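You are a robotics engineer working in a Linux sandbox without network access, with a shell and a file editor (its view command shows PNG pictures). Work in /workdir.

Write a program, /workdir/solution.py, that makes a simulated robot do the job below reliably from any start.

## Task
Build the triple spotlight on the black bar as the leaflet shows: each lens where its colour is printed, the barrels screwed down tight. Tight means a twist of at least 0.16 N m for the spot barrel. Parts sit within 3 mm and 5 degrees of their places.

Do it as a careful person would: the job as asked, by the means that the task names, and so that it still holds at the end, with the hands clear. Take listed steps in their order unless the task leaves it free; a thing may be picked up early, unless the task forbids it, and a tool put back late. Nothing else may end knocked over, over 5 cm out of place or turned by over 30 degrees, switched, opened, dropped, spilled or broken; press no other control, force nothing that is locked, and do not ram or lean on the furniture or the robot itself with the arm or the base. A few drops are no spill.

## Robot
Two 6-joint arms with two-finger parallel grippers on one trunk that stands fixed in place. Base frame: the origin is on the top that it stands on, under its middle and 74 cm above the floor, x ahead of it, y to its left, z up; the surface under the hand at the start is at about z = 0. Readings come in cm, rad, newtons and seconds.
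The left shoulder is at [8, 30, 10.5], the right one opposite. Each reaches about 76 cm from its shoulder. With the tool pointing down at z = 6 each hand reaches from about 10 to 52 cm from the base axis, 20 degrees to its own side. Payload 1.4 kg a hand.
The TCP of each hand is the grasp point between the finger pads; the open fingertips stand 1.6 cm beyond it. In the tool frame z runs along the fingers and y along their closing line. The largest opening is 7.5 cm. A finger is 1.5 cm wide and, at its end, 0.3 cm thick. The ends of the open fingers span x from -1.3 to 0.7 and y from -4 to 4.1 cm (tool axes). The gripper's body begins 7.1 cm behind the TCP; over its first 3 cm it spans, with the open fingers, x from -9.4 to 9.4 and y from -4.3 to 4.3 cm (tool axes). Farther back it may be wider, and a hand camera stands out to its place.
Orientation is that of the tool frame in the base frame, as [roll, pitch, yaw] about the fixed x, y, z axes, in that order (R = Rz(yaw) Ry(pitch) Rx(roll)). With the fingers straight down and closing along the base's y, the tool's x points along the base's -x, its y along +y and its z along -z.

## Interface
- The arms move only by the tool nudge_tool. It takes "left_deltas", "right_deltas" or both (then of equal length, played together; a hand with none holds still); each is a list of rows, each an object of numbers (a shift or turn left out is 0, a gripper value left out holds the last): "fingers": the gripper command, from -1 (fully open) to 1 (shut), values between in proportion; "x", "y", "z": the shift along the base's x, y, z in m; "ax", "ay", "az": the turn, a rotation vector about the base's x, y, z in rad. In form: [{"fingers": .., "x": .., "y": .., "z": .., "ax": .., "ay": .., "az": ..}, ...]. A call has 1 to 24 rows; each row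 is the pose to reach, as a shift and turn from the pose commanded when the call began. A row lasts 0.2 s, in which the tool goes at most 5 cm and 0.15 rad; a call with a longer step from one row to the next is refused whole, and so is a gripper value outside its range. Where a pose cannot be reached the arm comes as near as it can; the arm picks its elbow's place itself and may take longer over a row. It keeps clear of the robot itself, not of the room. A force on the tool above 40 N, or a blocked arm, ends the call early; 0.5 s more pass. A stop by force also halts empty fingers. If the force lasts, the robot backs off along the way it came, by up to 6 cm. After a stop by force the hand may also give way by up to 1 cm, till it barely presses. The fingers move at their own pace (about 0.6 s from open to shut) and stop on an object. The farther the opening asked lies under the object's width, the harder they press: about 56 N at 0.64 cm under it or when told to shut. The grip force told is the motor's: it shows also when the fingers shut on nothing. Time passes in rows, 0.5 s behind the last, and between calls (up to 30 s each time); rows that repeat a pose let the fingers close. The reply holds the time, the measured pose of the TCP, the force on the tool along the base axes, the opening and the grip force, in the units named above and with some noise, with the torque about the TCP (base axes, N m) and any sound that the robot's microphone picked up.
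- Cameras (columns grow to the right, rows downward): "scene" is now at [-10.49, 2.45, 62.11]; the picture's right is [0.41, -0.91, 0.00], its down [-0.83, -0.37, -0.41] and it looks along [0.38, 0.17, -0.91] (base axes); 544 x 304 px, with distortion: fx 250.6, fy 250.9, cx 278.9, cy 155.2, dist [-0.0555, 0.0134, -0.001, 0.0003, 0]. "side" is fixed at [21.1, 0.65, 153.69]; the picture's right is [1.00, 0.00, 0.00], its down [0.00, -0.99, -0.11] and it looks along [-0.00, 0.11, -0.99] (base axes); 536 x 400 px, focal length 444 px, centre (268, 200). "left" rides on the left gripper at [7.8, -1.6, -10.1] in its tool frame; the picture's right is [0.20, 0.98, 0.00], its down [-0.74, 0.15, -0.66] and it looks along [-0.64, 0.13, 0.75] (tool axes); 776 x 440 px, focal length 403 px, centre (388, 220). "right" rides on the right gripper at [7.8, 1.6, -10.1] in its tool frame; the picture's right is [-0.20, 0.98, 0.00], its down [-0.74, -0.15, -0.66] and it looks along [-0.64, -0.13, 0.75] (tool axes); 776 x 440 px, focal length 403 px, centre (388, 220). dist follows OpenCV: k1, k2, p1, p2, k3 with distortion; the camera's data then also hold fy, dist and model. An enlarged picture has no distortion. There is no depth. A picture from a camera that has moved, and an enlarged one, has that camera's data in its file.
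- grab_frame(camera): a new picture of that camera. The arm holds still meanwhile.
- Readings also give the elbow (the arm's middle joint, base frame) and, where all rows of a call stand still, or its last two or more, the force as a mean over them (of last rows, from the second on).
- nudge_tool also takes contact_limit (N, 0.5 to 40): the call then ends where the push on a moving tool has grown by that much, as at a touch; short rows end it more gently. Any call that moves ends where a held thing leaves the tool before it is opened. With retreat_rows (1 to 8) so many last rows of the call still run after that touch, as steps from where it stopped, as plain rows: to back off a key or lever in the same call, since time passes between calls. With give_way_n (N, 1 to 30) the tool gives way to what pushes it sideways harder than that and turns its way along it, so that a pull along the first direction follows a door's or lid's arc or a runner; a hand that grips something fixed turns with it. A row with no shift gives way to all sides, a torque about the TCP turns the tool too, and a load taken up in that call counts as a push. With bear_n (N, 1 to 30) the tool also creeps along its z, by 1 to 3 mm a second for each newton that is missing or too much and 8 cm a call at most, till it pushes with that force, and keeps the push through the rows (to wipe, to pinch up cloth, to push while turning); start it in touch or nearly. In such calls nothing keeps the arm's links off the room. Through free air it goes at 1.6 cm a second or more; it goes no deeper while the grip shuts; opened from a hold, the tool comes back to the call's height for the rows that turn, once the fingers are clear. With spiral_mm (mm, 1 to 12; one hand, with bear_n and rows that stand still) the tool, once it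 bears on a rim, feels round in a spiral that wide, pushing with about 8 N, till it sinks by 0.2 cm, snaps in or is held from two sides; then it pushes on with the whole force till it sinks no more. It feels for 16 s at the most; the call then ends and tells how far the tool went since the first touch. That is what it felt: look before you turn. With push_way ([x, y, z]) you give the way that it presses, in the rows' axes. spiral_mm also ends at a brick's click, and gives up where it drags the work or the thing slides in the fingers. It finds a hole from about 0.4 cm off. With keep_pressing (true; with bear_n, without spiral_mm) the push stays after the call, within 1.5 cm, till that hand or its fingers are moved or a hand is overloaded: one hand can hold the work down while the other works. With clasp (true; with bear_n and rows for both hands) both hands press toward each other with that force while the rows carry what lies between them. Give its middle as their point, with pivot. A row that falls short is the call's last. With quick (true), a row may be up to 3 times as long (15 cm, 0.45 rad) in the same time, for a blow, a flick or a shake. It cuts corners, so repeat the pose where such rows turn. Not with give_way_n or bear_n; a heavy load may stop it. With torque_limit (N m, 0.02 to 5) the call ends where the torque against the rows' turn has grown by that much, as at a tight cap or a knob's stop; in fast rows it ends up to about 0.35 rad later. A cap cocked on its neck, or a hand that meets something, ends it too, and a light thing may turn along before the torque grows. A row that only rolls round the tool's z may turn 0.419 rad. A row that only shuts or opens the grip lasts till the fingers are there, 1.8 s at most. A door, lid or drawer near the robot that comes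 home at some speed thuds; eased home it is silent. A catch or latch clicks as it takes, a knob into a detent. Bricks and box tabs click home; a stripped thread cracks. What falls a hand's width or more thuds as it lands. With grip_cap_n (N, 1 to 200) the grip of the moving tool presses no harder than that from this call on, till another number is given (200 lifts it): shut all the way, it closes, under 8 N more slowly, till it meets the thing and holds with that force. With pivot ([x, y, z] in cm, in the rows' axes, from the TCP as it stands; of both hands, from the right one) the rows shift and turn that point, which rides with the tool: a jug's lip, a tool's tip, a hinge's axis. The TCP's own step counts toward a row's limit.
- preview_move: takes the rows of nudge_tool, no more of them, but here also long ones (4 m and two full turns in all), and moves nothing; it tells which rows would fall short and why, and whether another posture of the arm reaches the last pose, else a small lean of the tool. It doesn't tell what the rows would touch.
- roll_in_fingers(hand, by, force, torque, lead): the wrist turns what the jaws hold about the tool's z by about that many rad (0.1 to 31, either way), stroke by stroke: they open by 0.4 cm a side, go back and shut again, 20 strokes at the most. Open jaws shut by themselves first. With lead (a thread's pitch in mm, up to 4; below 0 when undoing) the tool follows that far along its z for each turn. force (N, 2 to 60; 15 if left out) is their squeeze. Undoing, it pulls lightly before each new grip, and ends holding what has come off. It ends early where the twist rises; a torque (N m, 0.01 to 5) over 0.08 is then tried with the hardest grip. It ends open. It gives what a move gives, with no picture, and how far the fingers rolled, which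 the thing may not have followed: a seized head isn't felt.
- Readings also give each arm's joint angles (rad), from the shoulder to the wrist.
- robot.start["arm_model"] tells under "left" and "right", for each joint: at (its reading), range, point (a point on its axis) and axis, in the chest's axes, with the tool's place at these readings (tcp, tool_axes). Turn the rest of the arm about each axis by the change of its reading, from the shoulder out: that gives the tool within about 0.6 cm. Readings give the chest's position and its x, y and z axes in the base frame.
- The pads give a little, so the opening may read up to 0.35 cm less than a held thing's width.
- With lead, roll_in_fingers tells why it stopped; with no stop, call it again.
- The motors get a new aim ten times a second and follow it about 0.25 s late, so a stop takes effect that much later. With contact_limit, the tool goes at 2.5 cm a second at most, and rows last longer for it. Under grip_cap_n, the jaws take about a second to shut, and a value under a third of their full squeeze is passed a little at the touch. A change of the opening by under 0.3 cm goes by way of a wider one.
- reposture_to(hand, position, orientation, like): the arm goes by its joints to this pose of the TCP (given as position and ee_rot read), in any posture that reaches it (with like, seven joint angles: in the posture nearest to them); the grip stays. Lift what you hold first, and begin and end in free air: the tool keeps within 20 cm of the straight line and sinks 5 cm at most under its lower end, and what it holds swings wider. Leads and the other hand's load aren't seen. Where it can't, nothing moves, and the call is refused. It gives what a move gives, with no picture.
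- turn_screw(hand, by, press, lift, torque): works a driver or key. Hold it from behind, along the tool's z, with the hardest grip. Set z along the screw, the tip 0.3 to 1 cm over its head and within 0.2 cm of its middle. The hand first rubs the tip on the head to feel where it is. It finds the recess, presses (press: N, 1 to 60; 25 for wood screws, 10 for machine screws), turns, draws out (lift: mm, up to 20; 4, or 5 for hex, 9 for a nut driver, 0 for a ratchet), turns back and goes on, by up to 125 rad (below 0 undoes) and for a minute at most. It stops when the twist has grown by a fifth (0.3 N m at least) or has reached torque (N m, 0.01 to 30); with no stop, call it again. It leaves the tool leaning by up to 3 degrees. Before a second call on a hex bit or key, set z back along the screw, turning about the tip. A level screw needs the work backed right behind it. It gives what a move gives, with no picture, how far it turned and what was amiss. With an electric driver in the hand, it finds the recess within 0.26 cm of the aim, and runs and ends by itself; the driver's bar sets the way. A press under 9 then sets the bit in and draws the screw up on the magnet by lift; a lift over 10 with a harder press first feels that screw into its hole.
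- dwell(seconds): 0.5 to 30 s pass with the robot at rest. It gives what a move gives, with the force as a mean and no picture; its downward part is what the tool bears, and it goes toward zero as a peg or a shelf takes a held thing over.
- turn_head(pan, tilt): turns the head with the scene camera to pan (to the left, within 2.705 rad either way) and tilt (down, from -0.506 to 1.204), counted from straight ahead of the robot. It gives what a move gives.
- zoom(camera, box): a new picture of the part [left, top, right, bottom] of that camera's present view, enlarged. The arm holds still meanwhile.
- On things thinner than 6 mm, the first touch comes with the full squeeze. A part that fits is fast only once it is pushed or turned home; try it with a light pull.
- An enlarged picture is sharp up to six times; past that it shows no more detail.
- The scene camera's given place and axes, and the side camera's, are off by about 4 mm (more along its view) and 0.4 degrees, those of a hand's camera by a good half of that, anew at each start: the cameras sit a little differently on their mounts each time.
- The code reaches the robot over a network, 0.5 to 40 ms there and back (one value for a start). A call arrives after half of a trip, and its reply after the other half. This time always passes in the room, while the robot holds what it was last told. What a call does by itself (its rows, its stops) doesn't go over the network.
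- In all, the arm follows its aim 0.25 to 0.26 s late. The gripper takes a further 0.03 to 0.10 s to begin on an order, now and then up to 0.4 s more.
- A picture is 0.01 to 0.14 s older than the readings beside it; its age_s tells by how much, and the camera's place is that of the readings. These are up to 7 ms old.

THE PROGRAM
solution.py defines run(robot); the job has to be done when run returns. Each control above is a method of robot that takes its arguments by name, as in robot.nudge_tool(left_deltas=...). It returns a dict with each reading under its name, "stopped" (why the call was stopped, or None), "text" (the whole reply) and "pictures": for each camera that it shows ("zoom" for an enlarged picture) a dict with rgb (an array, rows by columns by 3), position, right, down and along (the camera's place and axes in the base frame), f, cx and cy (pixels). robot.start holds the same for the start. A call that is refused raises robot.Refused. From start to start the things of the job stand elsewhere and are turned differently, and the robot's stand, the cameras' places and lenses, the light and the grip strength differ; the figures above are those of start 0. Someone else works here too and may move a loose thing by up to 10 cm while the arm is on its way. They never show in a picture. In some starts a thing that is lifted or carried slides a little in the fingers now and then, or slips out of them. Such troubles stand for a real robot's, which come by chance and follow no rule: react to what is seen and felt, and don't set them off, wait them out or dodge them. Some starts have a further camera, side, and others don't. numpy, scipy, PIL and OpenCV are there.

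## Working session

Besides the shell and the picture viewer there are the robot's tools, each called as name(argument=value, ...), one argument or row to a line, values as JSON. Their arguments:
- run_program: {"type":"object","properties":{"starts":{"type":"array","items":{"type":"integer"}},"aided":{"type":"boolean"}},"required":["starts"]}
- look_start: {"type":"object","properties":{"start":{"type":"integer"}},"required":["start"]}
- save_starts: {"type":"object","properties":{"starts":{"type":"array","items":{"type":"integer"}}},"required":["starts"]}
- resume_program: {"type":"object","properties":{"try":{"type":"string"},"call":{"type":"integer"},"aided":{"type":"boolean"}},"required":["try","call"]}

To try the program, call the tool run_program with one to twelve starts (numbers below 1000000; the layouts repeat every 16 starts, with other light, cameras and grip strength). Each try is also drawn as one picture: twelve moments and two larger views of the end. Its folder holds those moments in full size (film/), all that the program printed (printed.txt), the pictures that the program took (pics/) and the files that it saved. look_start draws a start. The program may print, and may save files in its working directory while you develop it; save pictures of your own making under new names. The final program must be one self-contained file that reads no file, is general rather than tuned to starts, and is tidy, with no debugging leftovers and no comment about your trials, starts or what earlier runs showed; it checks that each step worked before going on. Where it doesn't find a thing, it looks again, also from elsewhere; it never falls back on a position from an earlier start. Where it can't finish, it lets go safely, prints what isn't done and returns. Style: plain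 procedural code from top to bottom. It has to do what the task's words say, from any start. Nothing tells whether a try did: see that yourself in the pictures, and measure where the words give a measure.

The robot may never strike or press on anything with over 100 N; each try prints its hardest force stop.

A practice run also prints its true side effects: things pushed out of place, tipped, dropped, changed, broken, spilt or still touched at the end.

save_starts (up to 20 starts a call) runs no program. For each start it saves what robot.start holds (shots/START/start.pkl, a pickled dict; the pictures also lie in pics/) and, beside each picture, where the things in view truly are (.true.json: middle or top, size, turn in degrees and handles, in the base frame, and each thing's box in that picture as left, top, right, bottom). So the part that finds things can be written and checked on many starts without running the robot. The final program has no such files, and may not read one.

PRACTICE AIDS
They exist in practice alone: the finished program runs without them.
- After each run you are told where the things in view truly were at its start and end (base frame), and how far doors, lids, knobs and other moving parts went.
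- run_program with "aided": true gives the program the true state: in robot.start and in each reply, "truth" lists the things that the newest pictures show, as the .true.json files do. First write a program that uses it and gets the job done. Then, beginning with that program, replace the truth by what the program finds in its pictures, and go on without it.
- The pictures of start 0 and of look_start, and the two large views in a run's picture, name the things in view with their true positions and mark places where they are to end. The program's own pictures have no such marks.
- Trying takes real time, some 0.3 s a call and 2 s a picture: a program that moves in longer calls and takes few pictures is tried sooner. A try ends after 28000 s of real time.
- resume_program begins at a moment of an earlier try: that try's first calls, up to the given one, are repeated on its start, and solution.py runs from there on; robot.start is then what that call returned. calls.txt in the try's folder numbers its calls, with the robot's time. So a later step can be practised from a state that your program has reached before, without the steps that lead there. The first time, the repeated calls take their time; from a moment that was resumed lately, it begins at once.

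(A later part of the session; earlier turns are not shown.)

```bash
cd /workdir; cat src/10_head.py src/40_move.py src/50_plan.py
```

```text
"""Builds the triple spotlight: heat sinks, LED modules, reflector cups, lenses, barrels.

The head camera maps the table. Each grasp and each insertion is then steered by the hand's
camera, which fits edge models of the parts, and is checked by another look afterwards.
Lengths are in cm, angles in rad, poses are 4 x 4 matrices in the base frame.
"""
import contextlib
import itertools
from collections import Counter

import cv2
import numpy as np
from scipy import ndimage
from scipy.spatial.transform import Rotation

HANDS = ("left", "right")
UP = np.array([0.0, 0.0, 1.0])

# The arm: joint ranges (the elbow is kept bent), how far friction keeps each joint behind its command,
# and the run-up that settles this.
LOW = np.array([-2.58, -1.536, 0.62, -1.536, -1.536, -2.06])
HIGH = np.array([2.58, 2.06, 3.054, 1.5, 1.536, 2.06])
LAG_RISING = np.array([0.0087, 0.017, 0.018, 0.024, 0.018, 0.014])
LAG_FALLING = np.array([0.0087, 0.026, 0.018, 0.024, 0.018, 0.014])
RUN_UP = np.array([0.012, 0.016, 0.016, 0.02, 0.02, 0.02])
READING_SIGNS = {"left": np.array([-1, 1, 1, 1, -1, -1]), "right": np.ones(6)}
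WRIST_TO_TCP = np.array([4.4, 0.0, 16.63])

# A finger's outline in the tool frame: x, distance outward from the pad, z.
FINGER_INNER = np.array([[0.6, 0, 1.48], [-0.51, 0, 1.48], [-1.73, 0, 0.13], [-4.99, 0.23, -3.4]])
FINGER_OUTER = np.array([[0.6, 0.26, 1.48], [0.6, 0.75, -1.24], [0.6, 2.15, -4.6]])

# The parts, each in a frame at the middle of its underside.
# solids: cylinders (radius, bottom, top); rings: circular edges (radius, height); face: the clearest of them;
# tip: height of the fingertips in the grasp; seat: its height when fitted; depth: how far it slides in.
PARTS = {
    "sink": dict(solids=[(2.1, 1.0, 2.8)], rings=[(2.04, 2.8), (2.1, 2.74), (2.1, 1.0)],
                 face=(2.08, 2.8), tip=1.45, seat=2.4, depth=1.0),
    "led": dict(solids=[(2.0, 0.0, 0.6), (1.35, 0.6, 1.2)],
                rings=[(2.0, 0.6), (2.0, 0.0), (1.35, 0.6), (1.35, 1.2), (1.04, 1.2)],
                face=(2.0, 0.6), tip=0.14, seat=5.2, depth=0.8),
    "cup": dict(solids=[(2.2, 0.5, 2.3)], rings=[(1.96, 2.3), (2.2, 2.3), (2.2, 0.5)],
                face=(2.1, 2.3), tip=1.0, seat=5.9, depth=0.5),
    "lens": dict(solids=[(2.2, 0.4, 1.2)], rings=[(2.12, 1.2), (2.2, 1.115), (2.2, 0.4)],
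                 face=(2.17, 1.15), tip=0.72, seat=7.8, depth=0.4),
    "barrel": dict(solids=[(2.8, 0.0, 7.0)], rings=[(1.93, 7.0), (2.72, 7.0), (2.8, 6.9), (2.8, 0.0)],
                   face=(1.93, 7.0), tip=4.2, seat=2.4, depth=6.6),
}
ORDER, KEYED = list(PARTS), ("sink", "led")
SEATS = (-10.0, 0.0, 10.0)
PIN_OFFSET, PIN_RADIUS = 1.7, 0.2
NOTCH_HALF_WIDTH, NOTCH_ROOT = 0.26, 1.45
BAR_HALF_LENGTH, BAR_HALF_WIDTH, BAR_TOP = 15.4, 4.2, 2.4
COLLAR_RADIUS, COLLAR_TOP, THREAD_START, POCKET = 2.33, 3.4, 0.5, (1.54, 1.04)

# How the parts look along circles (radius, height[, half of the arc that faces the camera]): the ranges of
# warmth and lightness, compared with the table's, of the lightness's spread and of its deepest dip.
GREY, EVEN = (-0.75, -0.18), (0.0, 0.09)
LOOKS = {
    ("sink", None): {(0.6, 2.8): dict(warmth=GREY, lightness=(-0.05, 9), spread=EVEN),
                     (1.2, 2.8): dict(spread=EVEN), (1.7, 3.1): dict(warmth=GREY, dip=(0.25, 9))},
    ("led", None): {(0.4, 0.7): dict(warmth=(0.3, 9)), (1.2, 1.2): dict(warmth=GREY, lightness=(0.4, 9)),
                    (1.7, 0.6): dict(warmth=GREY, lightness=(0.35, 9))},
    ("cup", None): {(1.3, 2.3): dict(warmth=GREY, lightness=(-0.6, 0.7), spread=(0.11, 9)),
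                    (2.08, 2.3): dict(warmth=(-0.75, -0.1), lightness=(-9, 0.05)),
                    (2.2, 1.4, 1.0): dict(lightness=(-9, -0.2))},
    ("lens", "amber"): {(r, 1.2): dict(warmth=(0.45, 9), lightness=(-0.3, 9), dip=(0, 0.5)) for r in (0.6, 1.7)},
    ("lens", "white"): {(r, 1.2): dict(warmth=GREY, lightness=(0.45, 9), dip=(0, 0.2)) for r in (0.6, 1.2, 1.7)},
    ("lens", "blue"): {(r, 1.2): dict(warmth=(-9, -1.0), spread=(0, 0.2)) for r in (0.6, 1.7)},
    ("barrel", None): {(1.2, 7.0): dict(warmth=(-0.75, 0.1), lightness=(-9, 0.3)),
                       (2.36, 7.0): dict(warmth=GREY, lightness=(0.5, 9), spread=(0, 0.15)),
                       (2.8, 5.0, 1.0): dict(warmth=GREY, lightness=(0.0, 9))},
}
MAP_LOW, MAP_HIGH = np.array([-20.0, -85.0]), np.array([85.0, 85.0])

# The grasps to choose from.
TILTS = np.array([0.0, 0.1, 0.2, 0.3, 0.45, 0.6, -0.2, -0.35, -0.5, -0.65])
HEADINGS = np.arange(48) * np.pi / 24

# The merit that a model's fit to a picture has to have, and the merit that leaves no doubt.
CONFIRMED, CERTAIN = 0.5, 0.65

# The doubt about a thing's place, lean and yaw as a hand sees it: after a long, a short and a tiny move;
# for a part on the way down to it; for a part that is held, that has been let go and that has slid.
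FAR, NEAR, CLOSE = (1.2, 0.05, 0.05), (0.45, 0.025, 0.025), (0.2, 0.01, 0.01)
ABOVE, BESIDE = (0.6, 0.04, 0.05), (0.25, 0.015, 0.03)
HELD, LET_GO, SLID = (0.15, 0.015, 0.03), (0.25, 0.04, 0.05), (0.8, 0.15, 0.1)

# Grips in N: the light one slips on a barrel that has come down. Twists in N m, as read with the wrist's friction.
FIRM_GRIP, LIGHT_GRIP = 25, 12
SNUG_TWIST, TIGHT_TWIST = 0.17, 0.4

# A barrel that stops before it has been turned this far is not down.
LEAST_TURN = 4 * np.pi

# Where a hand looks for what the head cannot see: the arm's swing and reach, and the hand's turn.
LOOKOUTS = ((0.7, 16, 1.6), (0.55, 30, 1.2), (0.0, 22, 0.0), (-0.7, 20, -1.4), (0.7, 24, 0.0), (-0.7, 24, 0.0),
            (-0.5, 34, -1.4), (-0.5, 34, 1.4))

ARMS = {}


# ---------------------------------------------------------------- moving

def take_readings(reply):
    for hand in HANDS:
        angles = np.array(reply[hand + "_joint angles"])[[0, 1, 3, 4, 5, 6]] - [0, 0, 0, 0, np.pi / 2, 0]
        ARMS[hand].update(read=angles * READING_SIGNS[hand], width=reply[hand + "_grip_width"],
                          twist=reply[hand + "_wrist_torque"][2])
    return reply


def camera_pose(picture):
    left, _, right = np.linalg.svd(np.array([picture["right"], picture["down"], picture["along"]]).T)
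    return pose(picture["position"], left @ right)


def set_up_arms(robot):
    """Each arm's record. read: the joints' readings; command: what they were last told; way: how they last turned;
    still: those that the last run-in held; shift and slant: the readings' error; errors: these two as last seen over
    each square of the table; goal: the pose last travelled to; mishaps: the goals at which a step failed.
    """
    for hand in HANDS:
        points = np.array(robot.start["arm_model"][hand]["point"]) + robot.start["chest position"]
        ARMS[hand] = dict(shoulder=np.array([points[0, 0], points[0, 1], points[1, 2]]), shift=np.zeros(3),
                          slant=np.zeros(3), errors={}, way=np.ones(6), fingers=-1.0, held=None, goal=np.eye(4),
                          still=np.zeros(6, bool), mishaps=[], checked=False)
    take_readings(robot.start)
    for hand in HANDS:
        arm, picture = ARMS[hand], robot.start["pictures"][hand]
        arm["command"] = arm["read"].copy()
        arm["drawn mount"] = inverse(tool_now(hand)) @ camera_pose(picture)
        arm["mount"] = arm["drawn mount"].copy()


def lag(way):
    return np.where(way > 0, LAG_RISING, -LAG_FALLING)


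def send(robot, hand, commands, **options):
    """Plays joint commands as rows of the tool's pose, splitting those that are too long."""
    arm = ARMS[hand]
    steps, last = [], arm["command"]
    for command in commands:
        change = inverse(read_pose(hand, last)) @ read_pose(hand, command)
        count = int(max(np.linalg.norm(change[:3, 3]) / 4.5, np.linalg.norm(turn_vector(change)) / 0.135)) + 1
        steps += list(np.linspace(last, command, count + 1)[1:])
        last = command
    for first in range(0, len(steps), 24):
        origin, rows = read_pose(hand, arm["command"]), []
        for command in steps[first:first + 24]:
            tool = read_pose(hand, command)
            values = np.r_[(tool - origin)[:3, 3] / 100, turn_vector(tool @ inverse(origin)), arm["fingers"]]
            rows.append(dict(zip(("x", "y", "z", "ax", "ay", "az", "fingers"), values.tolist())))
        reply = take_readings(robot.nudge_tool(**{hand + "_deltas": rows}, **options))
        arm["command"] = arm["read"].copy() if reply["stopped"] else command
        if reply["stopped"]:
            break
    return reply


def follow(robot, hand, path, free=True, **options):
    """Leads the joints along a path, each command running ahead by the joint's friction.

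    In free air, whatever a joint misses at the end corrects the record of its command.
    """
    arm = ARMS[hand]
    commands, last, run_up = [], arm["read"], np.zeros(6)
    for joints in list(path) + [path[-1]] * 2:
        aim = np.clip(joints, LOW + 0.03, HIGH - 0.03)
        way = np.where(np.abs(aim - last) > 1e-5, np.sign(aim - last), arm["way"])
        run_up = np.where(way == arm["way"], run_up, 0) + np.abs(aim - last)
        commands.append(np.where(run_up > 1e-5, aim + lag(way), arm["command"]))
        arm["way"], last = way, aim
    reply = send(robot, hand, commands, **options)
    if arm["held"] and arm["width"] < arm["held"]["width"] - 1.0:
        kind, arm["held"] = arm["held"]["kind"], None
        raise Setback("a %s slipped out of the %s hand" % (kind, hand))
    if free and reply["stopped"]:
        raise Setback("the %s arm was stopped: %s" % (hand, reply["stopped"]))
    if free:
        miss = arm["read"] - last
        small = np.clip(miss, -0.006, 0.006)
        arm["command"] = arm["command"] + miss - small * np.where(run_up > 0.012, 0.4, 1.0)
    return reply


def nearest_joints(hand, tool, pivot=None):
    """Joints for the pose, leaning the tool outward about the pivot as little as the arm's reach demands."""
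    side = turn([0, 0, bearing(hand, tool[:3, 3])]) @ [0, -1.0, 0]
    for tilt in np.arange(0, 1.0, 0.01):
        joints = joints_for(hand, about(tool[:3, 3] if pivot is None else pivot, turn(side * tilt)) @ tool)
        if joints is not None and min(joints[2] - LOW[2], upper_limits(joints)[3] - joints[3]) > 0.035:
            return joints
    raise Setback("a place is out of the %s arm's reach" % hand)


def straight(hand, start, end, step=2.0):
    twist = turn_vector(end @ inverse(start))
    shift = (end - start)[:3, 3]
    count = int(max(np.linalg.norm(shift) / step, np.linalg.norm(twist) / (0.05 * step))) + 1
    return [nearest_joints(hand, pose(start[:3, 3] + share * shift, turn(share * twist) @ start[:3, :3]))
            for share in np.linspace(0, 1, count + 1)[1:]]


def glide(robot, hand, tool, step=2.0, **options):
    return follow(robot, hand, straight(hand, tool_now(hand), tool, step), **options)


def pinned(hand, joints, fixed, values):
    """Holds some joints at given values. The others keep the TCP, or the part held, in its place.

    Returns the joints and how far the tool leans for it.
    """
    held, tool = ARMS[hand]["held"], read_pose(hand, joints)
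    pivot = held["pose"][:3, 3] if held else np.zeros(3)

    def error(trial):
        change = inverse(tool) @ read_pose(hand, trial)
        return np.r_[carry(change, pivot) - pivot, turn_vector(change)]

    result = np.where(fixed, values, joints)
    jacobian = np.array([error(joints + 1e-4 * step) for step in np.eye(6)[~fixed]]).T / 1e-4
    for _ in range(2):
        result[~fixed] -= np.linalg.lstsq(jacobian, error(result), rcond=None)[0]
    return result, np.linalg.norm(error(result)[3:])


def may_rest(hand, joints, values):
    """Which of the two sticky joints at the shoulder can stay at these values, the others making up for it."""
    return np.array([index < 2 and pinned(hand, joints, np.arange(6) == index, values)[1] < 0.015
                     for index in range(6)])


def run_in(hand, tool, height):
    """A path that ends by coming straight down, each joint either resting or last moving in a known way."""
    arm = ARMS[hand]
    above, final = nearest_joints(hand, raised(tool, height)), nearest_joints(hand, tool)
    arm["still"] = may_rest(hand, above, final)
    resting = arm["still"] & may_rest(hand, final, arm["read"])
    final = pinned(hand, final, resting, arm["read"])[0]
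    above = pinned(hand, above, arm["still"], final)[0]
    run_up = (RUN_UP + arm["still"] * [0, 0.02, 0, 0, 0, 0]) * ~resting
    back = above - np.where(final - above < -1e-4, -run_up, run_up)
    path = straight(hand, tool_now(hand), tool_pose(hand, back))
    path = [pinned(hand, joints, resting, arm["read"])[0] for joints in path]
    return path + list(np.linspace(back, above, 4)) + list(np.linspace(above, final, 5)[1:])


def settle(robot, hand, tool):
    """Comes to rest at a pose in free air. A hand that twice falls short on the same side has met something."""
    last = np.zeros(3)
    for _ in range(3):
        follow(robot, hand, run_in(hand, tool, 0.8))
        miss = (tool_now(hand) - tool)[:3, 3]
        if np.linalg.norm(miss) < 0.7:
            return
        if miss @ last > 0.6:
            break
        last = miss
    raise Setback("the %s hand is held up short of its place" % hand)


def sink_by(robot, hand, depth):
    """Goes on straight down from a run-in, keeping the commands' lead over the joints."""
    arm, tool = ARMS[hand], tool_now(hand)
    path = straight(hand, tool, raised(tool, -depth), 0.25)
    path = [pinned(hand, joints, arm["still"], arm["read"])[0] for joints in path + path[-1:]]
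    return send(robot, hand, [joints + arm["command"] - arm["read"] for joints in path])


def relax(robot, hand):
    """Takes the load off what the hand presses on."""
    send(robot, hand, [ARMS[hand]["read"]] * 2)


def lift(robot, hand, height):
    glide(robot, hand, raised(tool_now(hand), height), 0.8)


def set_opening(robot, hand, width, **options):
    ARMS[hand]["fingers"] = float(np.clip(1 - width / 3.75, -1, 1))
    return send(robot, hand, [ARMS[hand]["command"]] * 3, **options)


class Setback(Exception):
    """A step did not work; it may be tried again from a fresh look."""


# ---------------------------------------------------------------- looking with a hand's camera

def as_view(picture):
    return dict(rgb=picture["rgb"], pose=camera_pose(picture), f=picture["f"],
                centre=np.array([picture["cx"], picture["cy"]]))


def enlarged(robot, camera, middle, half_height):
    """A picture of part of the camera's view, which has no distortion."""
    size = np.array(robot.start["pictures"][camera]["rgb"].shape[1::-1], float)
    half = size / size[1] * np.clip(half_height, size[1] / 12, size[1] / 2)
    middle = np.clip(middle, half, size - half)
    box = np.round(np.r_[middle - half, middle + half]).astype(int).tolist()
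    return as_view(robot.zoom(camera=camera, box=box)["pictures"]["zoom"])


def hand_view(robot, hand, point=None, radius=100.0):
    """A picture from the hand that shows so many cm around the point."""
< truncated lines 308-313 >
...m["read"] = joints
    return aim_view(view, hand)


def aim_view(view, hand):
    tool = tool_now(hand)
    view.update(pose=tool @ ARMS[hand]["mount"], tool=tool, width=ARMS[hand]["width"])
    return view


def level(hand, view, placed, known, fixed=False):
    """Corrects the arm's readings so that a thing seen stands upright at its known height; gives its pose then.

    For a fixed thing, its known place and yaw count as well.
    """
    arm, point = ARMS[hand], tool_now(hand)[:3, 3]
    rotation = known[:3, :3] @ placed[:3, :3].T if fixed else turn(unit(np.cross(placed[:3, 2], UP)) * lean_of(placed))
    placed = about(point, rotation) @ placed
    step = (known - placed)[:3, 3] * (1.0 if fixed else UP)
    slant = turn([0, 0, -bearing(hand, point + step)]) @ turn_vector(rotation @ slant_at(hand, point))
    if np.linalg.norm(slant) > 0.25 or np.linalg.norm(arm["shift"] + step) > 5.0:
        raise Setback("a sighting does not fit the %s arm's readings" % hand)
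    arm.update(shift=arm["shift"] + step, slant=slant)
    arm["errors"][square_under(hand)] = arm["shift"], slant
    aim_view(view, hand)
    return pose(step) @ placed


def calibrate_mount(robot, hand):
    """Finds how the camera really sits on the hand from the outline of the open fingers."""
    arm = ARMS[hand]
    tool = tool_now(hand)
    view = hand_view(robot, hand, carry(tool, (0, 0, -1)), 5.0)
    del view["tool"]
    seen, merit = locate(view, alone("fingers"), tool, tool[:3, 3], (0.4, 0.008, 0.008))
    if merit > 0.6:
        arm["mount"] = inverse(seen) @ view["pose"]
    return merit > 0.6


# ---------------------------------------------------------------- choosing grasps and ways that are clear

def extent(kind):
    """A part's radius and height."""
    solids = PARTS[kind]["solids"]
    return solids[0][0], 3.6 if kind == "sink" else solids[-1][2]


def open_width(kind):
    return min(7.5, 2 * extent(kind)[0] + 2.2)


def hand_points(width):
    """Points on the camera, the gripper's body and the fingers, in the tool frame."""
    points = list(itertools.product((6.2, 7.8, 9.4), (-3.2, -1.6, 0, 1.6, 3.2), (-8.2, -11.5)))
    for z, back in ((-7.1, -9.4), (-9.5, -10.0), (-12.0, -10.5), (-14.5, -10.5), (-17.0, -10.0)):
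        body = itertools.product(np.linspace(back, 1.5, 6), np.linspace(-4.3, 4.3, 5))
        points += [(x, y, z) for x, y in body if z == -7.1 or x in (back, 1.5) or abs(y) == 4.3]
    for side in (-1, 1):
        corners = finger_points(width, side)
        for a, b in ((0, 1), (1, 2), (2, 3), (3, 4), (2, 5), (4, 5), (5, 8), (6, 7), (7, 8)):
            points += list(np.linspace(corners[a], corners[b], 5))
    return np.array(points)


def robot_columns(working):
    """Standing cylinders (x, y, radius, top) for the head's leaning mast, the arms' bases and the idle arm."""
    columns = [(2.0, 0.0, 5.5, 1.5)] + [(1.5 - 0.25 * z, 0.0, 3.2 + z / 20, z + 4.0) for z in range(0, 40, 4)]
    for hand in HANDS:
        x, y, _ = ARMS[hand]["shoulder"]
        columns.append((x, y, 8.2, 9.6 if hand == working else 45.0))
        columns += [(x - 0.5, y + side * 6.2, 6.1, 6.4) for side in (-1, 1)]
    return columns


def columns_of(world, hand, without=None):
    """The same for all that stands on the table, except for one loose thing or one stack."""
    columns = robot_columns(hand)
    for thing in world["loose"]:
        (x, y, z), (radius, height) = thing["pose"][:3, 3], extent(thing["kind"])
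        columns += [] if thing is without else [(x, y, radius, z + height)]
    if world["bar"] is not None:
        columns += [(*carry(world["bar"], (x, 0, 0))[:2], 4.6, BAR_TOP) for x in np.linspace(-13, 13, 9)]
        for x, stack in zip(SEATS, world["stacks"]):
            top = PARTS[stack[-1]]["seat"] + extent(stack[-1])[1] if stack else COLLAR_TOP
            if stack is not without:
                columns.append((*carry(world["bar"], (x, 0, 0))[:2], 2.8 if "barrel" in stack else 2.4, top))
    return np.array(columns)


def clearances(points, columns):
    sideways = np.hypot(points[:, :1] - columns[:, 0], points[:, 1:2] - columns[:, 1]) - columns[:, 2]
    return np.maximum(sideways, points[:, 2:] - columns[:, 3]).min(1)


def gap_to_upper_arm(hand, joints, points):
    offsets = (carry(read_pose(hand, joints), points) - ARMS[hand]["shoulder"]) @ turn([0, 0, joints[0]]) - [2.0, 0, 0]
    along = np.array([np.sin(joints[1]), 0, np.cos(joints[1])])
    return np.linalg.norm(offsets - np.clip(offsets @ along, 0, 26.4)[:, None] * along, axis=1).min() - 4.4


def overhang(world, points):
    return sample(world["overhang"], (points[None, :, :2] - MAP_LOW)[..., ::-1] + 0.5)[0]


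def crowding(world, hand, joints, points, columns):
    """How near the hand comes to things: a cost, and the least gap.

    What stands past the bare table is either as high as a carton or higher and leaning back.
    Nothing is known of the room behind the arms, so the elbow is to stay out of it.
    """
    gap, points = gap_to_upper_arm(hand, joints, points), carry(tool_pose(hand, joints), points)
    gap = min(gap, clearances(points, columns).min())
    beyond = overhang(world, points) + 2.0
    cost = 0.1 * max(0.0, beyond.max()) + 0.5 * max(0.0, (beyond - 0.4 * points[:, 2]).max())
    cost += 1.5 * np.clip(np.minimum(beyond - 0.5, 2 * (11.0 - points[:, 2])).max(), 0, 4)
    cost += 0.5 * max(0.0, -np.cos(joints[0]) * (2.0 + 26.4 * np.sin(joints[1])) - 3.0)
    return cost + 1.5 * max(0.0, 1.6 - gap) ** 2, gap


def strain(world, hand, tools, points, columns):
    """What speaks against working at these poses: little room for the joints or around the hand, and mishaps."""
    costs = []
    for tool in tools:
        joints = joints_for(hand, tool)
        if joint_room(joints) < 0.04:
            return np.inf
        cost, gap = crowding(world, hand, joints, points, columns)
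        if gap < -0.5:
            return np.inf
        cost += 10 * max(0.0, 0.3 - gap) + 12 * max(0.0, 0.16 - joint_room(joints))
        costs.append(cost + 2 * max(0.0, 1.0 - joints[2]) + 0.1 * abs(joints[5]))
    return max(costs) + sum(2.5 * np.exp(-2 * ((tools[0] - mishap)[:3, :3] ** 2).sum())
                            for mishap in ARMS[hand]["mishaps"] if np.linalg.norm((tools[0] - mishap)[:2, 3]) < 10)


def grasp_pose(kind, position, heading, tilt):
    """The tool's pose with the pads' ends on the part's axis and their lowest corner at the part's grip height."""
    rotation = pointing(heading, tilt)
    across = np.clip(0.05 + 0.6 * tilt, -0.2, 0.3)
    corner = FINGER_INNER[0 if tilt > 0 else 1, 0]
    point = position + UP * (PARTS[kind]["tip"] + (corner - across) * np.sin(tilt))
    return pose(point - rotation @ [across, 0, 1.48], rotation)


def grasp_costs(world, hand, kind, position, without, rise):
    """The strain of each tilt and heading at a place and so far above it."""
    points, columns = hand_points(open_width(kind)), columns_of(world, hand, without)
    columns = columns[np.linalg.norm(columns[:, :2] - position[:2], axis=1) < 26]
    columns = np.vstack([columns, robot_columns(hand)[:1]])
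    costs = np.full((len(TILTS), len(HEADINGS)), np.inf)
    for (i, tilt), (j, heading) in itertools.product(enumerate(TILTS), enumerate(HEADINGS)):
        tool = grasp_pose(kind, position, heading, tilt)
        costs[i, j] = strain(world, hand, (tool, raised(tool, rise)), points, columns) + abs(tilt)
    return costs


def seat_position(world, kind, seat):
    return carry(world["bar"], (SEATS[seat], 0, PARTS[kind]["seat"]))


def seat_costs(world, hand, kind, seat):
    """The same at a seat. Looking along the bar, the camera would see little of it past a barrel."""
    position, rise = seat_position(world, kind, seat), PARTS[kind]["depth"] + 1.2
    blindness = (0.6 if kind == "barrel" else 0.25) * np.cos(HEADINGS - yaw_of(world["bar"])) ** 2
    return grasp_costs(world, hand, kind, position, world["stacks"][seat], rise) + 8 * TILTS[:, None] ** 2 + blindness


def cheapest(start, end, steps=None):
    """The best grasp for a move: its cost, tilt and the headings at both ends, so many steps apart if given."""
    steps = range(len(HEADINGS)) if steps is None else steps
    costs = np.array([start + np.roll(end, -step, axis=1) for step in steps])
    k, i, j = np.unravel_index(costs.argmin(), costs.shape)
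    return dict(cost=costs[k, i, j], tilt=TILTS[i], heading=HEADINGS[j], end_heading=HEADINGS[1] * (j + steps[k]))


def free_spots(world, hands, count=4):
    """Bare places on the table that lie well for these hands."""
    places = level_grid((6, -60), (50, 60), 2.0, 0.0).reshape(-1, 3)
    room = np.minimum(clearances(places, columns_of(world, None)), -overhang(world, places) - 2)
    costs = np.maximum(0, 7.5 - room) ** 2 + np.where(room < 4, np.inf, 0)
    for hand in hands:
        costs += 0.15 * np.maximum(0, np.abs(reach_of(hand, places) - 28) - 8) ** 2
    spots = []
    for index in np.argsort(costs):
        if len(spots) < count and costs[index] < np.inf and all(np.linalg.norm(places[index] - s) > 7 for s in spots):
            spots.append(places[index])
    return spots


def direct_move(world, thing, start, end):
    steps = None
    if thing["kind"] in KEYED:
        step = int(round((yaw_of(world["bar"]) - yaw_of(thing["pose"])) / HEADINGS[1]))
        steps = (step, step + len(HEADINGS) // 2)
    return cheapest(start, end, steps)


def choose_move(world, things):
    """The next move of one of these things: to a seat, or first to a spot from which it is easier to fit."""
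    kind = things[0]["kind"]
    seats = [seat for seat, stack in enumerate(world["stacks"]) if kind not in stack]
    at_seat = {(hand, seat): seat_costs(world, hand, kind, seat) for hand in HANDS for seat in seats}
    moves, at_spot = [], []
    for thing, hand in itertools.product(things, HANDS):
        start = grasp_costs(world, hand, kind, thing["pose"][:3, 3], thing, 2.5)
        for seat in [seat for seat in seats if thing["colour"] in (None, world["colours"][seat])]:
            move = dict(direct_move(world, thing, start, at_seat[hand, seat]),
                        thing=thing, hand=hand, seat=seat, spot=None)
            move["cost"] += 0.0 if len(world["stacks"][seat]) == ORDER.index(kind) else np.inf
            moves.append(move)
            if move["cost"] < 3 or start.min() == np.inf:
                continue
            at_spot = at_spot or [(spot, {side: grasp_costs(world, side, kind, spot, None, 2.5) for side in HANDS})
                                  for spot in free_spots(world, HANDS) + free_spots(world, [hand], count=1)]
            for spot, costs in at_spot:
                onward = min(cheapest(costs[side], at_seat[side, seat])["cost"] for side in HANDS)
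                relay = cheapest(start, costs[hand])
                moves.append({**move, **relay, "spot": spot, "cost": relay["cost"] + onward + 2 + 3 * thing["relays"]})

    def best(thing, seat):
        fitting = [move for move in moves if move["thing"] is thing and move["seat"] == seat]
        return min(fitting, key=lambda move: move["cost"], default=dict(cost=np.inf))

    count = min(len(things), len(seats))
    plans = [[best(thing, seat) for thing, seat in zip(some, order)]
             for some in itertools.combinations(things, count) for order in itertools.permutations(seats, count)]
    plan = min(plans, key=lambda plan: sum(min(move["cost"], 1e3) for move in plan))
    move = min(plan, key=lambda move: move["cost"])
    if move["cost"] == np.inf:
        raise Setback("no %s can be taken to the bar" % kind)
    return move


def cruising_height(hand):
    """The TCP's height at which the hand and its load pass over everything."""
    held = ARMS[hand]["held"]
    return 14.5 + (PARTS[held["kind"]]["tip"] if held else 0)


def aloft(hand, tool, height):
    """Joints for a pose raised to at least this height. Near its base the hand swings outward from the wrist."""
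    for _ in range(3):
        tool = raised(tool, max(0.0, height - tool[2, 3]))
        joints = nearest_joints(hand, tool, carry(tool, (0, 0, -24 if reach_of(hand, tool[:3, 3]) < 24 else 0)))
        tool = tool_pose(hand, joints)
    return joints


def climb(hand, tool):
    """The way from a pose up to cruising height."""
    top = max(tool[2, 3], cruising_height(hand))
    return [aloft(hand, tool, height) for height in np.linspace(tool[2, 3], top, int((top - tool[2, 3]) / 1.5) + 2)]


def swing_over(hand, start, end, radius, roll):
    """A way between two postures at cruising height. While the arm swings it is drawn in, and the hand may be rolled."""
    stops, path = [start], []
    for tool in (tool_pose(hand, start), tool_pose(hand, end)):
        inward = turn([0, 0, bearing(hand, tool[:3, 3])]) @ [min(0.0, radius - reach_of(hand, tool[:3, 3])), 0, 0]
        joints = aloft(hand, pose(inward) @ tool, cruising_height(hand))
        stops.append(joints if roll is None else np.r_[joints[:4], 0.0, roll])
    for first, last in zip(stops, stops[1:] + [end]):
        length = np.linalg.norm((tool_pose(hand, last) - tool_pose(hand, first))[:3, 3])
        for joints in np.linspace(first, last, int(max(length / 3.2, np.abs(last - first).max() / 0.11)) + 2)[1:]:
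            path.append(aloft(hand, tool_pose(hand, joints), cruising_height(hand)))
    return path


def travel(robot, world, hand, tool):
    """Rises, swings over on the clearest way and comes down to the pose."""
    up = climb(hand, tool_now(hand))
    expect_error(hand, tool[:3, 3])
    down, ways = climb(hand, tool)[::-1], []
    points, columns = hand_points(7.5), columns_of(world, hand)
    for radius, roll in itertools.product((99, 44, 38, 32, 26, 20, 15), (None, -1.5, 1.5)):
        with contextlib.suppress(Setback):
            ways.append(swing_over(hand, up[-1], down[0], radius, roll))

    def trouble(way):
        return sum(crowding(world, hand, joints, points, columns)[0] ** 2 + (0.02 if joint_room(joints) > 0.02 else 5)
                   for joints in way)

    if not ways:
        raise Setback("there is no way for the %s arm" % hand)
    ARMS[hand]["goal"] = tool
    follow(robot, hand, up[1:] + min(ways, key=trouble) + down[1:])


def around_shoulder(hand, swing, radius, turned=0.0):
    """A pose at a safe height; the swing and the hand's turn count outward."""
    side = np.sign(ARMS[hand]["shoulder"][1])
    position = ARMS[hand]["shoulder"] * [1, 1, 0] + turn([0, 0, side * swing]) @ [radius, 0, 0]
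    return pose(position + UP * max(17.0, cruising_height(hand)), pointing(side * (swing + turned)))


def resting_pose(hand):
    return around_shoulder(hand, 1.05, 19.0)


def is_parked(hand):
    return np.abs(ARMS[hand]["read"] - aloft(hand, resting_pose(hand), 0.0)).max() < 0.15


def park(robot, world, hand):
    if not is_parked(hand):
        travel(robot, world, hand, resting_pose(hand))


def make_way(robot, world, hand):
    park(robot, world, HANDS[1 - HANDS.index(hand)])
```

```bash
cd /workdir; cat src/70_handle.py src/80_run.py
```

```text
# ---------------------------------------------------------------- picking up and setting down

def sight_part(robot, hand, thing, doubt):
    """Brings a standing part's pose up to date from a close picture; tells whether the part is there."""
    radius, height = extent(thing["kind"])
    view = hand_view(robot, hand, carry(thing["pose"], (0, 0, 0.6 * height)), radius + 0.25 * height + 2.2 * doubt[0])
    placed, merit = fit_part(view, thing["kind"], thing["pose"], doubt, np.pi / 2)
    if merit > CONFIRMED:
        thing["pose"] = level(hand, view, placed, thing["pose"])
    return merit > CONFIRMED


def forget(world, thing):
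    world["loose"] = [other for other in world["loose"] if other is not thing]


def on_bar(thing):
    return thing["pose"][2, 3] > 1.0


def whereabouts(world, view, thing):
    """Where a part may be: at the nearest of its sort in the picture that is no other known one, or as mapped."""
    rivals = [known for known in world["loose"] if label(known) == label(thing) and known is not thing]
    found = [other for other in loose_parts(world, view) if label(other) == label(thing) and not on_bar(thing)
             and all(distance(other, rival) > min(distance(other, thing), 5.5) for rival in rivals)]
    found = sorted(found, key=lambda other: distance(other, thing))[:1]
    return [other["pose"] for other in found + [thing] if distance(other, thing) < 14]


def grasp_of(move):
    return grasp_pose(move["thing"]["kind"], move["thing"]["pose"][:3, 3], move["heading"], move["tilt"])


def overlook(world, move):
    """A pose well above the grasp that shows the part: the farther back the better, if there is room."""
    hand, thing = move["hand"], move["thing"]
    points, columns, options = hand_points(open_width(thing["kind"])), columns_of(world, hand), []
    for back, height in ((2.5, 9.0), (0.0, 9.0), (0.0, 6.5)):
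        with contextlib.suppress(Setback):
            joints = nearest_joints(hand, grasp_of(move) @ pose((back, 0, -height)), pivot=thing["pose"][:3, 3])
            options.append((crowding(world, hand, joints, points, columns)[0] + 0.4 * len(options), joints))
    if not options:
        raise Setback("there is no room above a %s" % thing["kind"])
    return tool_pose(hand, min(options, key=lambda option: option[0])[1])


def approach(robot, world, move):
    """Takes the hand over the part and looks; tells whether the move still suits what it sees."""
    hand, thing = move["hand"], move["thing"]
    planned = dict(thing)
    make_way(robot, world, hand)
    ARMS[hand]["fingers"] = 1 - open_width(thing["kind"]) / 3.75
    travel(robot, world, hand, overlook(world, move))
    view, found = hand_view(robot, hand), False
    for guess in whereabouts(world, view, thing):
        if not found:
            thing["pose"] = guess
            found = sight_part(robot, hand, thing, FAR)
    around = parts_near(world, aim_view(view, hand), thing["pose"][:3, 3], 16)
    if not found or any(distance(other, thing) < 2 and label(other) != label(thing) for other in around):
        forget(world, thing)
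        raise Setback("a %s is no longer where it was" % thing["kind"])
    count = len(world["loose"])
    add_unknown(world, around)
    turned = wrapped(yaw_of(thing["pose"]) - yaw_of(planned["pose"]), np.pi) if thing["kind"] in KEYED else 0.0
    return distance(thing, planned) < 2.5 and abs(turned) < 0.15 and len(world["loose"]) == count


def grip(robot, hand, kind, force=FIRM_GRIP):
    """Shuts the fingers; tells whether they hold something as wide as that kind of part."""
    set_opening(robot, hand, 0.0, grip_cap_n=force)
    return -0.5 < ARMS[hand]["width"] - 2 * extent(kind)[0] < 0.3


def pick_up(robot, world, move):
    hand, thing = move["hand"], move["thing"]
    arm, kind = ARMS[hand], thing["kind"]
    above = extent(kind)[1] - PARTS[kind]["tip"] + 0.5
    for height, doubt in [(above, ABOVE)] + [(0.3, BESIDE)] * 4:
        settle(robot, hand, raised(grasp_of(move), height))
        if not (sight_part(robot, hand, thing, doubt) or sight_part(robot, hand, thing, FAR)):
            raise Setback("a %s was lost from sight" % kind)
        miss = (tool_now(hand) - grasp_of(move))[:3, 3]
        if np.linalg.norm(miss[:2]) < 0.2 and -0.1 < miss[2] < 0.7:
            break
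    for _ in range(2):
        if miss[2] > 0.1 and np.linalg.norm(miss[:2]) < 0.6:
            sink_by(robot, hand, miss[2])
            miss = (tool_now(hand) - grasp_of(move))[:3, 3]
    if np.linalg.norm(miss[:2]) > 0.6 or abs(miss[2]) > 0.28:
        raise Setback("the fingers do not get to a %s" % kind)
    if not grip(robot, hand, kind):
        raise Setback("the fingers missed a %s" % kind)
    forget(world, thing)
    arm["held"] = dict(thing, pose=inverse(tool_now(hand)) @ thing["pose"], width=arm["width"],
                       end_yaw=yaw_of(thing["pose"]) + move["end_heading"] - move["heading"])
    lift(robot, hand, 2.5)


def let_go(robot, hand):
    """Opens the fingers without any load on them; gives the part with its pose."""
    arm = ARMS[hand]
    held, arm["held"] = arm["held"], None
    relax(robot, hand)
    thing = dict(held, pose=tool_now(hand) @ held["pose"])
    set_opening(robot, hand, open_width(held["kind"]))
    return thing


def set_down(robot, world, hand, spot):
    held = ARMS[hand]["held"]
    tool = upright(spot, held["end_yaw"]) @ inverse(held["pose"])
    make_way(robot, world, hand)
    travel(robot, world, hand, raised(tool, 9.0))
    add_unknown(world, parts_near(world, hand_view(robot, hand), spot, 10))
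    if clearances(spot[None], columns_of(world, hand))[0] < 3.5:
        raise Setback("the spot chosen for a %s is taken" % held["kind"])
    settle(robot, hand, raised(tool, 2.4))
    aim = tool_now(hand)[2, 3]
    while tool_now(hand)[2, 3] < aim + 0.6 and aim > tool[2, 3] - 3.0:
        aim -= 0.5
        sink_by(robot, hand, 0.5)
    if tool_now(hand)[2, 3] > tool[2, 3] + 1.9:
        raise Setback("a %s does not get down to the table" % held["kind"])
    thing = let_go(robot, hand)
    world["loose"].append(dict(thing, pose=upright(thing["pose"][:3, 3] * [1, 1, 0], yaw_of(thing["pose"])),
                               relays=thing["relays"] + 1))
    lift(robot, hand, extent(held["kind"])[1] + 1.0)


# ---------------------------------------------------------------- fitting a part

def sight_bar(world, hand, view, seat, doubt, group, blockers=()):
    """Corrects the arm's readings by the bar in a picture of one seat; tells whether the picture shows it."""
    centre = carry(world["bar"], (SEATS[seat], 0, 4.0))
    bar, merit = locate(view, group, world["bar"], centre, doubt, blockers)
    if merit < CERTAIN and doubt != NEAR:
        guesses = [world["bar"], bar] if doubt == FAR else [world["bar"]]
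        bar, merit = best_of((bar, merit), *[locate(view, group, guess, centre, NEAR, blockers) for guess in guesses])
    if merit > CONFIRMED:
        level(hand, view, bar, world["bar"], fixed=True)
    return merit > CONFIRMED


def find_near(view, kind, expected, doubt):
    """A part's pose and its merit; where it is not clearly as expected, it may have slid."""
    fit = fit_part(view, kind, expected, doubt)
    return fit if fit[1] > CERTAIN else best_of(fit, fit_part(view, kind, expected, SLID, 0.3))


def sight_held(hand, view):
    """Brings the held part's pose in the hand up to date."""
    held = ARMS[hand]["held"]
    placed, merit = find_near(view, held["kind"], view["tool"] @ held["pose"], HELD)
    if merit < CONFIRMED:
        raise Setback("a %s does not show in the fingers" % held["kind"])
    held["pose"] = inverse(view["tool"]) @ placed
    return placed


def seat_pose(world, kind, seat, yaw):
    """The pose of a fitted part, as near to the yaw as its key allows."""
    place = world["bar"] @ pose((SEATS[seat], 0, PARTS[kind]["seat"]))
    yaw = wrapped(yaw - yaw_of(place))
    return place @ upright((0, 0, 0), np.round(yaw / np.pi) * np.pi if kind in KEYED else yaw)


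def fitting_pose(world, hand, seat, height):
    """The tool's pose with the held part so high over its seat."""
    held = ARMS[hand]["held"]
    return raised(seat_pose(world, held["kind"], seat, held["end_yaw"]), height) @ inverse(held["pose"])


def measure(robot, world, hand, seat, doubt=CLOSE):
    """Looks at the held part and the bar; gives the part's pose as seen from its seat."""
    held = ARMS[hand]["held"]
    kind = held["kind"]
    middle = carry(tool_now(hand) @ held["pose"], (0, 0, extent(kind)[1] / 2 - 0.8))
    for doubt in (doubt, FAR):
        view = hand_view(robot, hand, middle, 4.5 if doubt == CLOSE and kind != "barrel" else 100.0)
        if sight_bar(world, hand, view, seat, doubt, assembly(world), [(kind, sight_held(hand, view))]):
            return inverse(seat_pose(world, kind, seat, held["end_yaw"])) @ tool_now(hand) @ held["pose"]
    raise Setback("the bar is no longer where it was")


def line_up(robot, world, hand, seat, height, within):
    """Brings the held part to hang so high over its seat; gives its pose as seen from there."""
    for _ in range(4):
        settle(robot, hand, fitting_pose(world, hand, seat, height))
        offset = measure(robot, world, hand, seat)
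        if np.linalg.norm(offset[:2, 3]) < within and lean_of(offset) < 0.04 and abs(yaw_of(offset)) < 0.035:
            break
    return offset


def slide_in(robot, world, hand, seat, rim, bottom=0.0):
    """Lets the held part down between these heights over its seat, feeling for the way in if it stands on the rim."""
    arm = ARMS[hand]
    for _ in range(3):
        offset = line_up(robot, world, hand, seat, rim + 0.3, 0.07)
        sink_by(robot, hand, offset[2, 3] - rim + 0.65)
        offset = measure(robot, world, hand, seat)
        for _ in range(2):
            if bottom + 0.1 < offset[2, 3] < rim - 0.25:
                sink_by(robot, hand, offset[2, 3] - bottom + 0.4)
                offset = measure(robot, world, hand, seat)
        if offset[2, 3] > bottom + 0.18 and lean_of(offset) < 0.1:
            relax(robot, hand)
            send(robot, hand, [arm["command"]] * 4, bear_n=8, spiral_mm=3, push_way=[0, 0, -1])
            arm["command"] = nearest_joints(hand, raised(tool_now(hand), -0.8))
            offset = measure(robot, world, hand, seat)
        down = offset[2, 3] < bottom + max(0.3, (rim - bottom) / 2.5)
        if down and np.linalg.norm(offset[:2, 3]) < 0.35 and lean_of(offset) < 0.1:
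            return
        relax(robot, hand)
        lift(robot, hand, rim + 1.0 - offset[2, 3])
    raise Setback("a %s would not go into its seat" % arm["held"]["kind"])


def slip_over(robot, world, hand, seat):
    """Lowers the held barrel over the stack, stage by stage, until it rests on the thread."""
    depth = PARTS["barrel"]["depth"]
    offset = line_up(robot, world, hand, seat, depth + 0.5, 0.12)
    sink_by(robot, hand, offset[2, 3] - depth + 1.0)
    if measure(robot, world, hand, seat)[2, 3] > depth - 0.4:
        raise Setback("a barrel would not go over its lens")
    glide(robot, hand, fitting_pose(world, hand, seat, 3.5), 0.5)
    measure(robot, world, hand, seat)
    slide_in(robot, world, hand, seat, COLLAR_TOP - BAR_TOP + 0.1, THREAD_START)


def inspect(robot, world, hand, seat, thing):
    """Looks at a part that has been let go on a seat. If it does not sit there, it counts as loose again."""
    kind, stack, below = thing["kind"], world["stacks"][seat], assembly(world)
    stack.append(kind)
    view = hand_view(robot, hand, thing["pose"][:3, 3], 5.5)
    placed, merit = find_near(view, kind, thing["pose"], LET_GO)
    in_view = inverse(view["pose"]) @ placed
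    if merit < CONFIRMED or not sight_bar(world, hand, view, seat, CLOSE, below, [(kind, placed)]):
        raise Setback("a %s does not show on the bar" % kind)
    placed = view["pose"] @ in_view
    offset = inverse(seat_pose(world, kind, seat, thing["end_yaw"])) @ placed
    height, aside = offset[2, 3], np.linalg.norm(offset[:2, 3])
    if not -0.7 < height < max(0.36, 0.6 * PARTS[kind]["depth"]) or aside > 0.45 or lean_of(offset) > 0.13:
        print("A %s does not sit as it should and is taken again." % kind)
        del stack[len(stack) - (2 if height < -0.7 else 1):]
        world["loose"].append(dict(thing, pose=upright(placed[:3, 3], yaw_of(placed))))


def mount(robot, world, hand, seat):
    """Fits the held part, lets go and checks that it sits."""
    kind = ARMS[hand]["held"]["kind"]
    depth = PARTS[kind]["depth"]
    over = fitting_pose(world, hand, seat, depth + 3.5)
    travel(robot, world, hand, vantage(robot, world, hand, over) if kind == "barrel" else over)
    measure(robot, world, hand, seat, FAR)
    settle(robot, hand, fitting_pose(world, hand, seat, depth + 1.2))
    measure(robot, world, hand, seat, NEAR)
    if kind == "barrel":
        slip_over(robot, world, hand, seat)
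        let_go(robot, hand)
        world["stacks"][seat].append(kind)
    else:
        slide_in(robot, world, hand, seat, depth)
        inspect(robot, world, hand, seat, let_go(robot, hand))
    lift(robot, hand, 1.5)


# ---------------------------------------------------------------- screwing a barrel down

def plan_strokes(world, seat):
    """The hand and the tilt with which the barrel is turned best, and the headings along a stroke."""
    options = []
    for hand in HANDS:
        costs = grasp_costs(world, hand, "barrel", seat_position(world, "barrel", seat), world["stacks"][seat], 2.0)
        costs += 8 * TILTS[:, None] ** 2
        for steps in range(3, 25, 3):
            worst = np.max([np.roll(costs, step, axis=1) for step in range(steps + 1)], axis=0)
            i, j = np.unravel_index(worst.argmin(), worst.shape)
            options.append((worst[i, j] + 15 / steps, hand, TILTS[i], HEADINGS[j], steps))
    cost, hand, tilt, first, steps = min(options)
    if cost == np.inf:
        raise Setback("a barrel is out of reach")
    return hand, tilt, first - 0.95 * HEADINGS[1] * np.arange(steps + 1)


def stroke(robot, hand, grasps, snug):
    """Grips the barrel, turns it along these poses while pressing it down lightly, lets go and turns back.

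    A snug barrel is gripped firmly and turned step by step until it is tight. Returns the greatest twist read.
    """
    if not grip(robot, hand, "barrel", FIRM_GRIP if snug else LIGHT_GRIP):
        raise Setback("the fingers missed a barrel")
    path = [nearest_joints(hand, raised(tool, -0.5)) for tool in grasps]
    twist, passed = 0.0, 1
    while passed < (min(len(path), 8) if snug else len(path)) and twist < TIGHT_TWIST:
        piece = np.linspace(path[passed - 1], path[passed], 3)[1:] if snug else path[1:]
        for part in np.array_split(piece, 2):
            if twist < TIGHT_TWIST:
                follow(robot, hand, part, free=False)
                twist = max(twist, ARMS[hand]["twist"])
        passed = passed + 1 if snug else len(path)
    relax(robot, hand)
    set_opening(robot, hand, 7.5)
    follow(robot, hand, [nearest_joints(hand, tool) for tool in grasps[passed - 2::-1]])
    return twist


def screw_down(robot, world, seat):
    hand, tilt, headings = plan_strokes(world, seat)
    barrel = dict(kind="barrel", pose=upright(seat_position(world, "barrel", seat) + 0.25 * UP))

    def grasps():
        return [grasp_pose("barrel", barrel["pose"][:3, 3], heading, tilt) for heading in headings]

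    def look(doubt):
        if not (sight_part(robot, hand, barrel, doubt) or sight_part(robot, hand, barrel, FAR)):
            raise Setback("a barrel does not show on the bar")

    make_way(robot, world, hand)
    ARMS[hand]["fingers"] = -1.0
    travel(robot, world, hand, raised(grasps()[0], 5.0))
    look(FAR)
    twist, span = 0.0, headings[0] - headings[-1]
    for _ in range(int(45 / span)):
        for _ in range(3):
            if np.linalg.norm((tool_now(hand) - grasps()[0])[:3, 3]) > 0.35:
                settle(robot, hand, grasps()[0])
                look(NEAR)
        snug = twist > SNUG_TWIST
        twist = stroke(robot, hand, grasps(), snug)
        world["turned"][seat] += 0.0 if snug else span
        look(NEAR)
        world["tight"][seat] = snug and twist >= TIGHT_TWIST and world["turned"][seat] > LEAST_TURN
        if snug and twist >= TIGHT_TWIST:
            break
    if not world["tight"][seat]:
        raise Setback("a barrel is not down and tight")


# ---------------------------------------------------------------- the job

def check_cameras(robot):
    """Finds how each hand's camera sits, once, with the hand held over the open table."""
    for hand in [hand for hand in HANDS if not ARMS[hand]["checked"]]:
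        ARMS[hand]["checked"] = True
        for swing in (0.0, 0.35, 0.7):
            glide(robot, hand, around_shoulder(hand, swing, 22.0), 3.0)
            if calibrate_mount(robot, hand):
                break


def progress(world):
    return sum(map(len, world["stacks"])) + sum(world["tight"])


def next_step(robot, world):
    """Tightens a barrel that is on its thread, takes off what lies askew on the bar, or fits the next part."""
    for seat, stack in enumerate(world["stacks"]):
        if "barrel" in stack and not world["tight"][seat]:
            return screw_down(robot, world, seat)
    for _ in range(4):
        kind = ORDER[min(map(len, world["stacks"]))]
        askew = [thing for thing in world["loose"] if on_bar(thing)]
        things = askew[:1] or [thing for thing in world["loose"] if thing["kind"] == kind]
        if not things:
            raise Setback("no %s is to be seen" % kind)
        move = choose_move(world, things)
        if approach(robot, world, move):
            break
    pick_up(robot, world, move)
    if move["spot"] is None:
        mount(robot, world, move["hand"], move["seat"])
    else:
        set_down(robot, world, move["hand"], move["spot"])


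def withdraw(robot, world):
    """Takes both hands up and out of the way, the empty ones open."""
    for hand in HANDS:
        arm = ARMS[hand]
        relax(robot, hand)
        if not arm["held"] and arm["width"] < 6.0:
            set_opening(robot, hand, min(7.5, max(6.2, arm["width"] + 2.0)))
        follow(robot, hand, climb(hand, tool_now(hand)))
    for hand in HANDS:
        park(robot, world, hand)


def empty_hands(robot, world):
    """Sets whatever a hand still holds down on the bare table."""
    for hand in HANDS:
        held = ARMS[hand]["held"]
        if held:
            points, columns, options = hand_points(open_width(held["kind"])), columns_of(world, hand), []
            for spot, yaw in itertools.product(free_spots(world, [hand]), HEADINGS):
                tool = upright(spot, yaw) @ inverse(held["pose"])
                options.append((strain(world, hand, (tool, raised(tool, 2.5)), points, columns), yaw, spot))
            cost, held["end_yaw"], spot = min(options, key=lambda option: option[0], default=(np.inf, 0.0, None))
            if cost == np.inf:
                raise Setback("there is no room to set a %s down" % held["kind"])
            set_down(robot, world, hand, spot)


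def take_stock(world, setback):
    """Notes where a step failed, and drops the last correction of the arms' readings, which may be to blame."""
    print("Looking again, as %s." % setback)
    world["setbacks"] += 1
    for hand, arm in ARMS.items():
        if not is_parked(hand):
            arm["mishaps"].append(arm["goal"])
            arm["errors"].pop(square_under(hand), None)


def report(world):
    undone = ["%s at seat %d" % (kind, seat + 1)
              for kind in ORDER for seat, stack in enumerate(world["stacks"]) if kind not in stack]
    undone += ["tightening at seat %d" % (seat + 1) for seat, tight in enumerate(world["tight"]) if not tight]
    print("Not done: " + ", ".join(undone) if undone else "The spotlight is built and its barrels are tight.")


def run(robot):
    set_up_arms(robot)
    world = dict(loose=[], bar=None, colours=None, stacks=[[], [], []], turned=[0.0] * 3, tight=[False] * 3,
                 overhang=np.full((1, 1), -10, np.float32), setbacks=0)
    world["first views"] = sweep(robot, (1.15, -1.15), (-0.29, 0.0))
    mapped, best, steps = False, 0, 0
    while not all(world["tight"]) and world["setbacks"] < 7 and steps < 90:
        try:
            steps += 1
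            if not mapped:
                check_cameras(robot)
                withdraw(robot, world)
                survey(robot, world)
                empty_hands(robot, world)
                mapped = True
            next_step(robot, world)
            if all(world["tight"]):
                withdraw(robot, world)
                strike_off_strays(world, *find_bar(robot, world, [world["bar"]]))
            if progress(world) > best:
                best, world["setbacks"] = progress(world), 0
        except (Setback, robot.Refused) as setback:
            take_stock(world, setback)
            mapped = False
    try:
        withdraw(robot, world)
        empty_hands(robot, world)
        withdraw(robot, world)
    except (Setback, robot.Refused) as setback:
        print("The hands could not be cleared, as %s." % setback)
    report(world)
```

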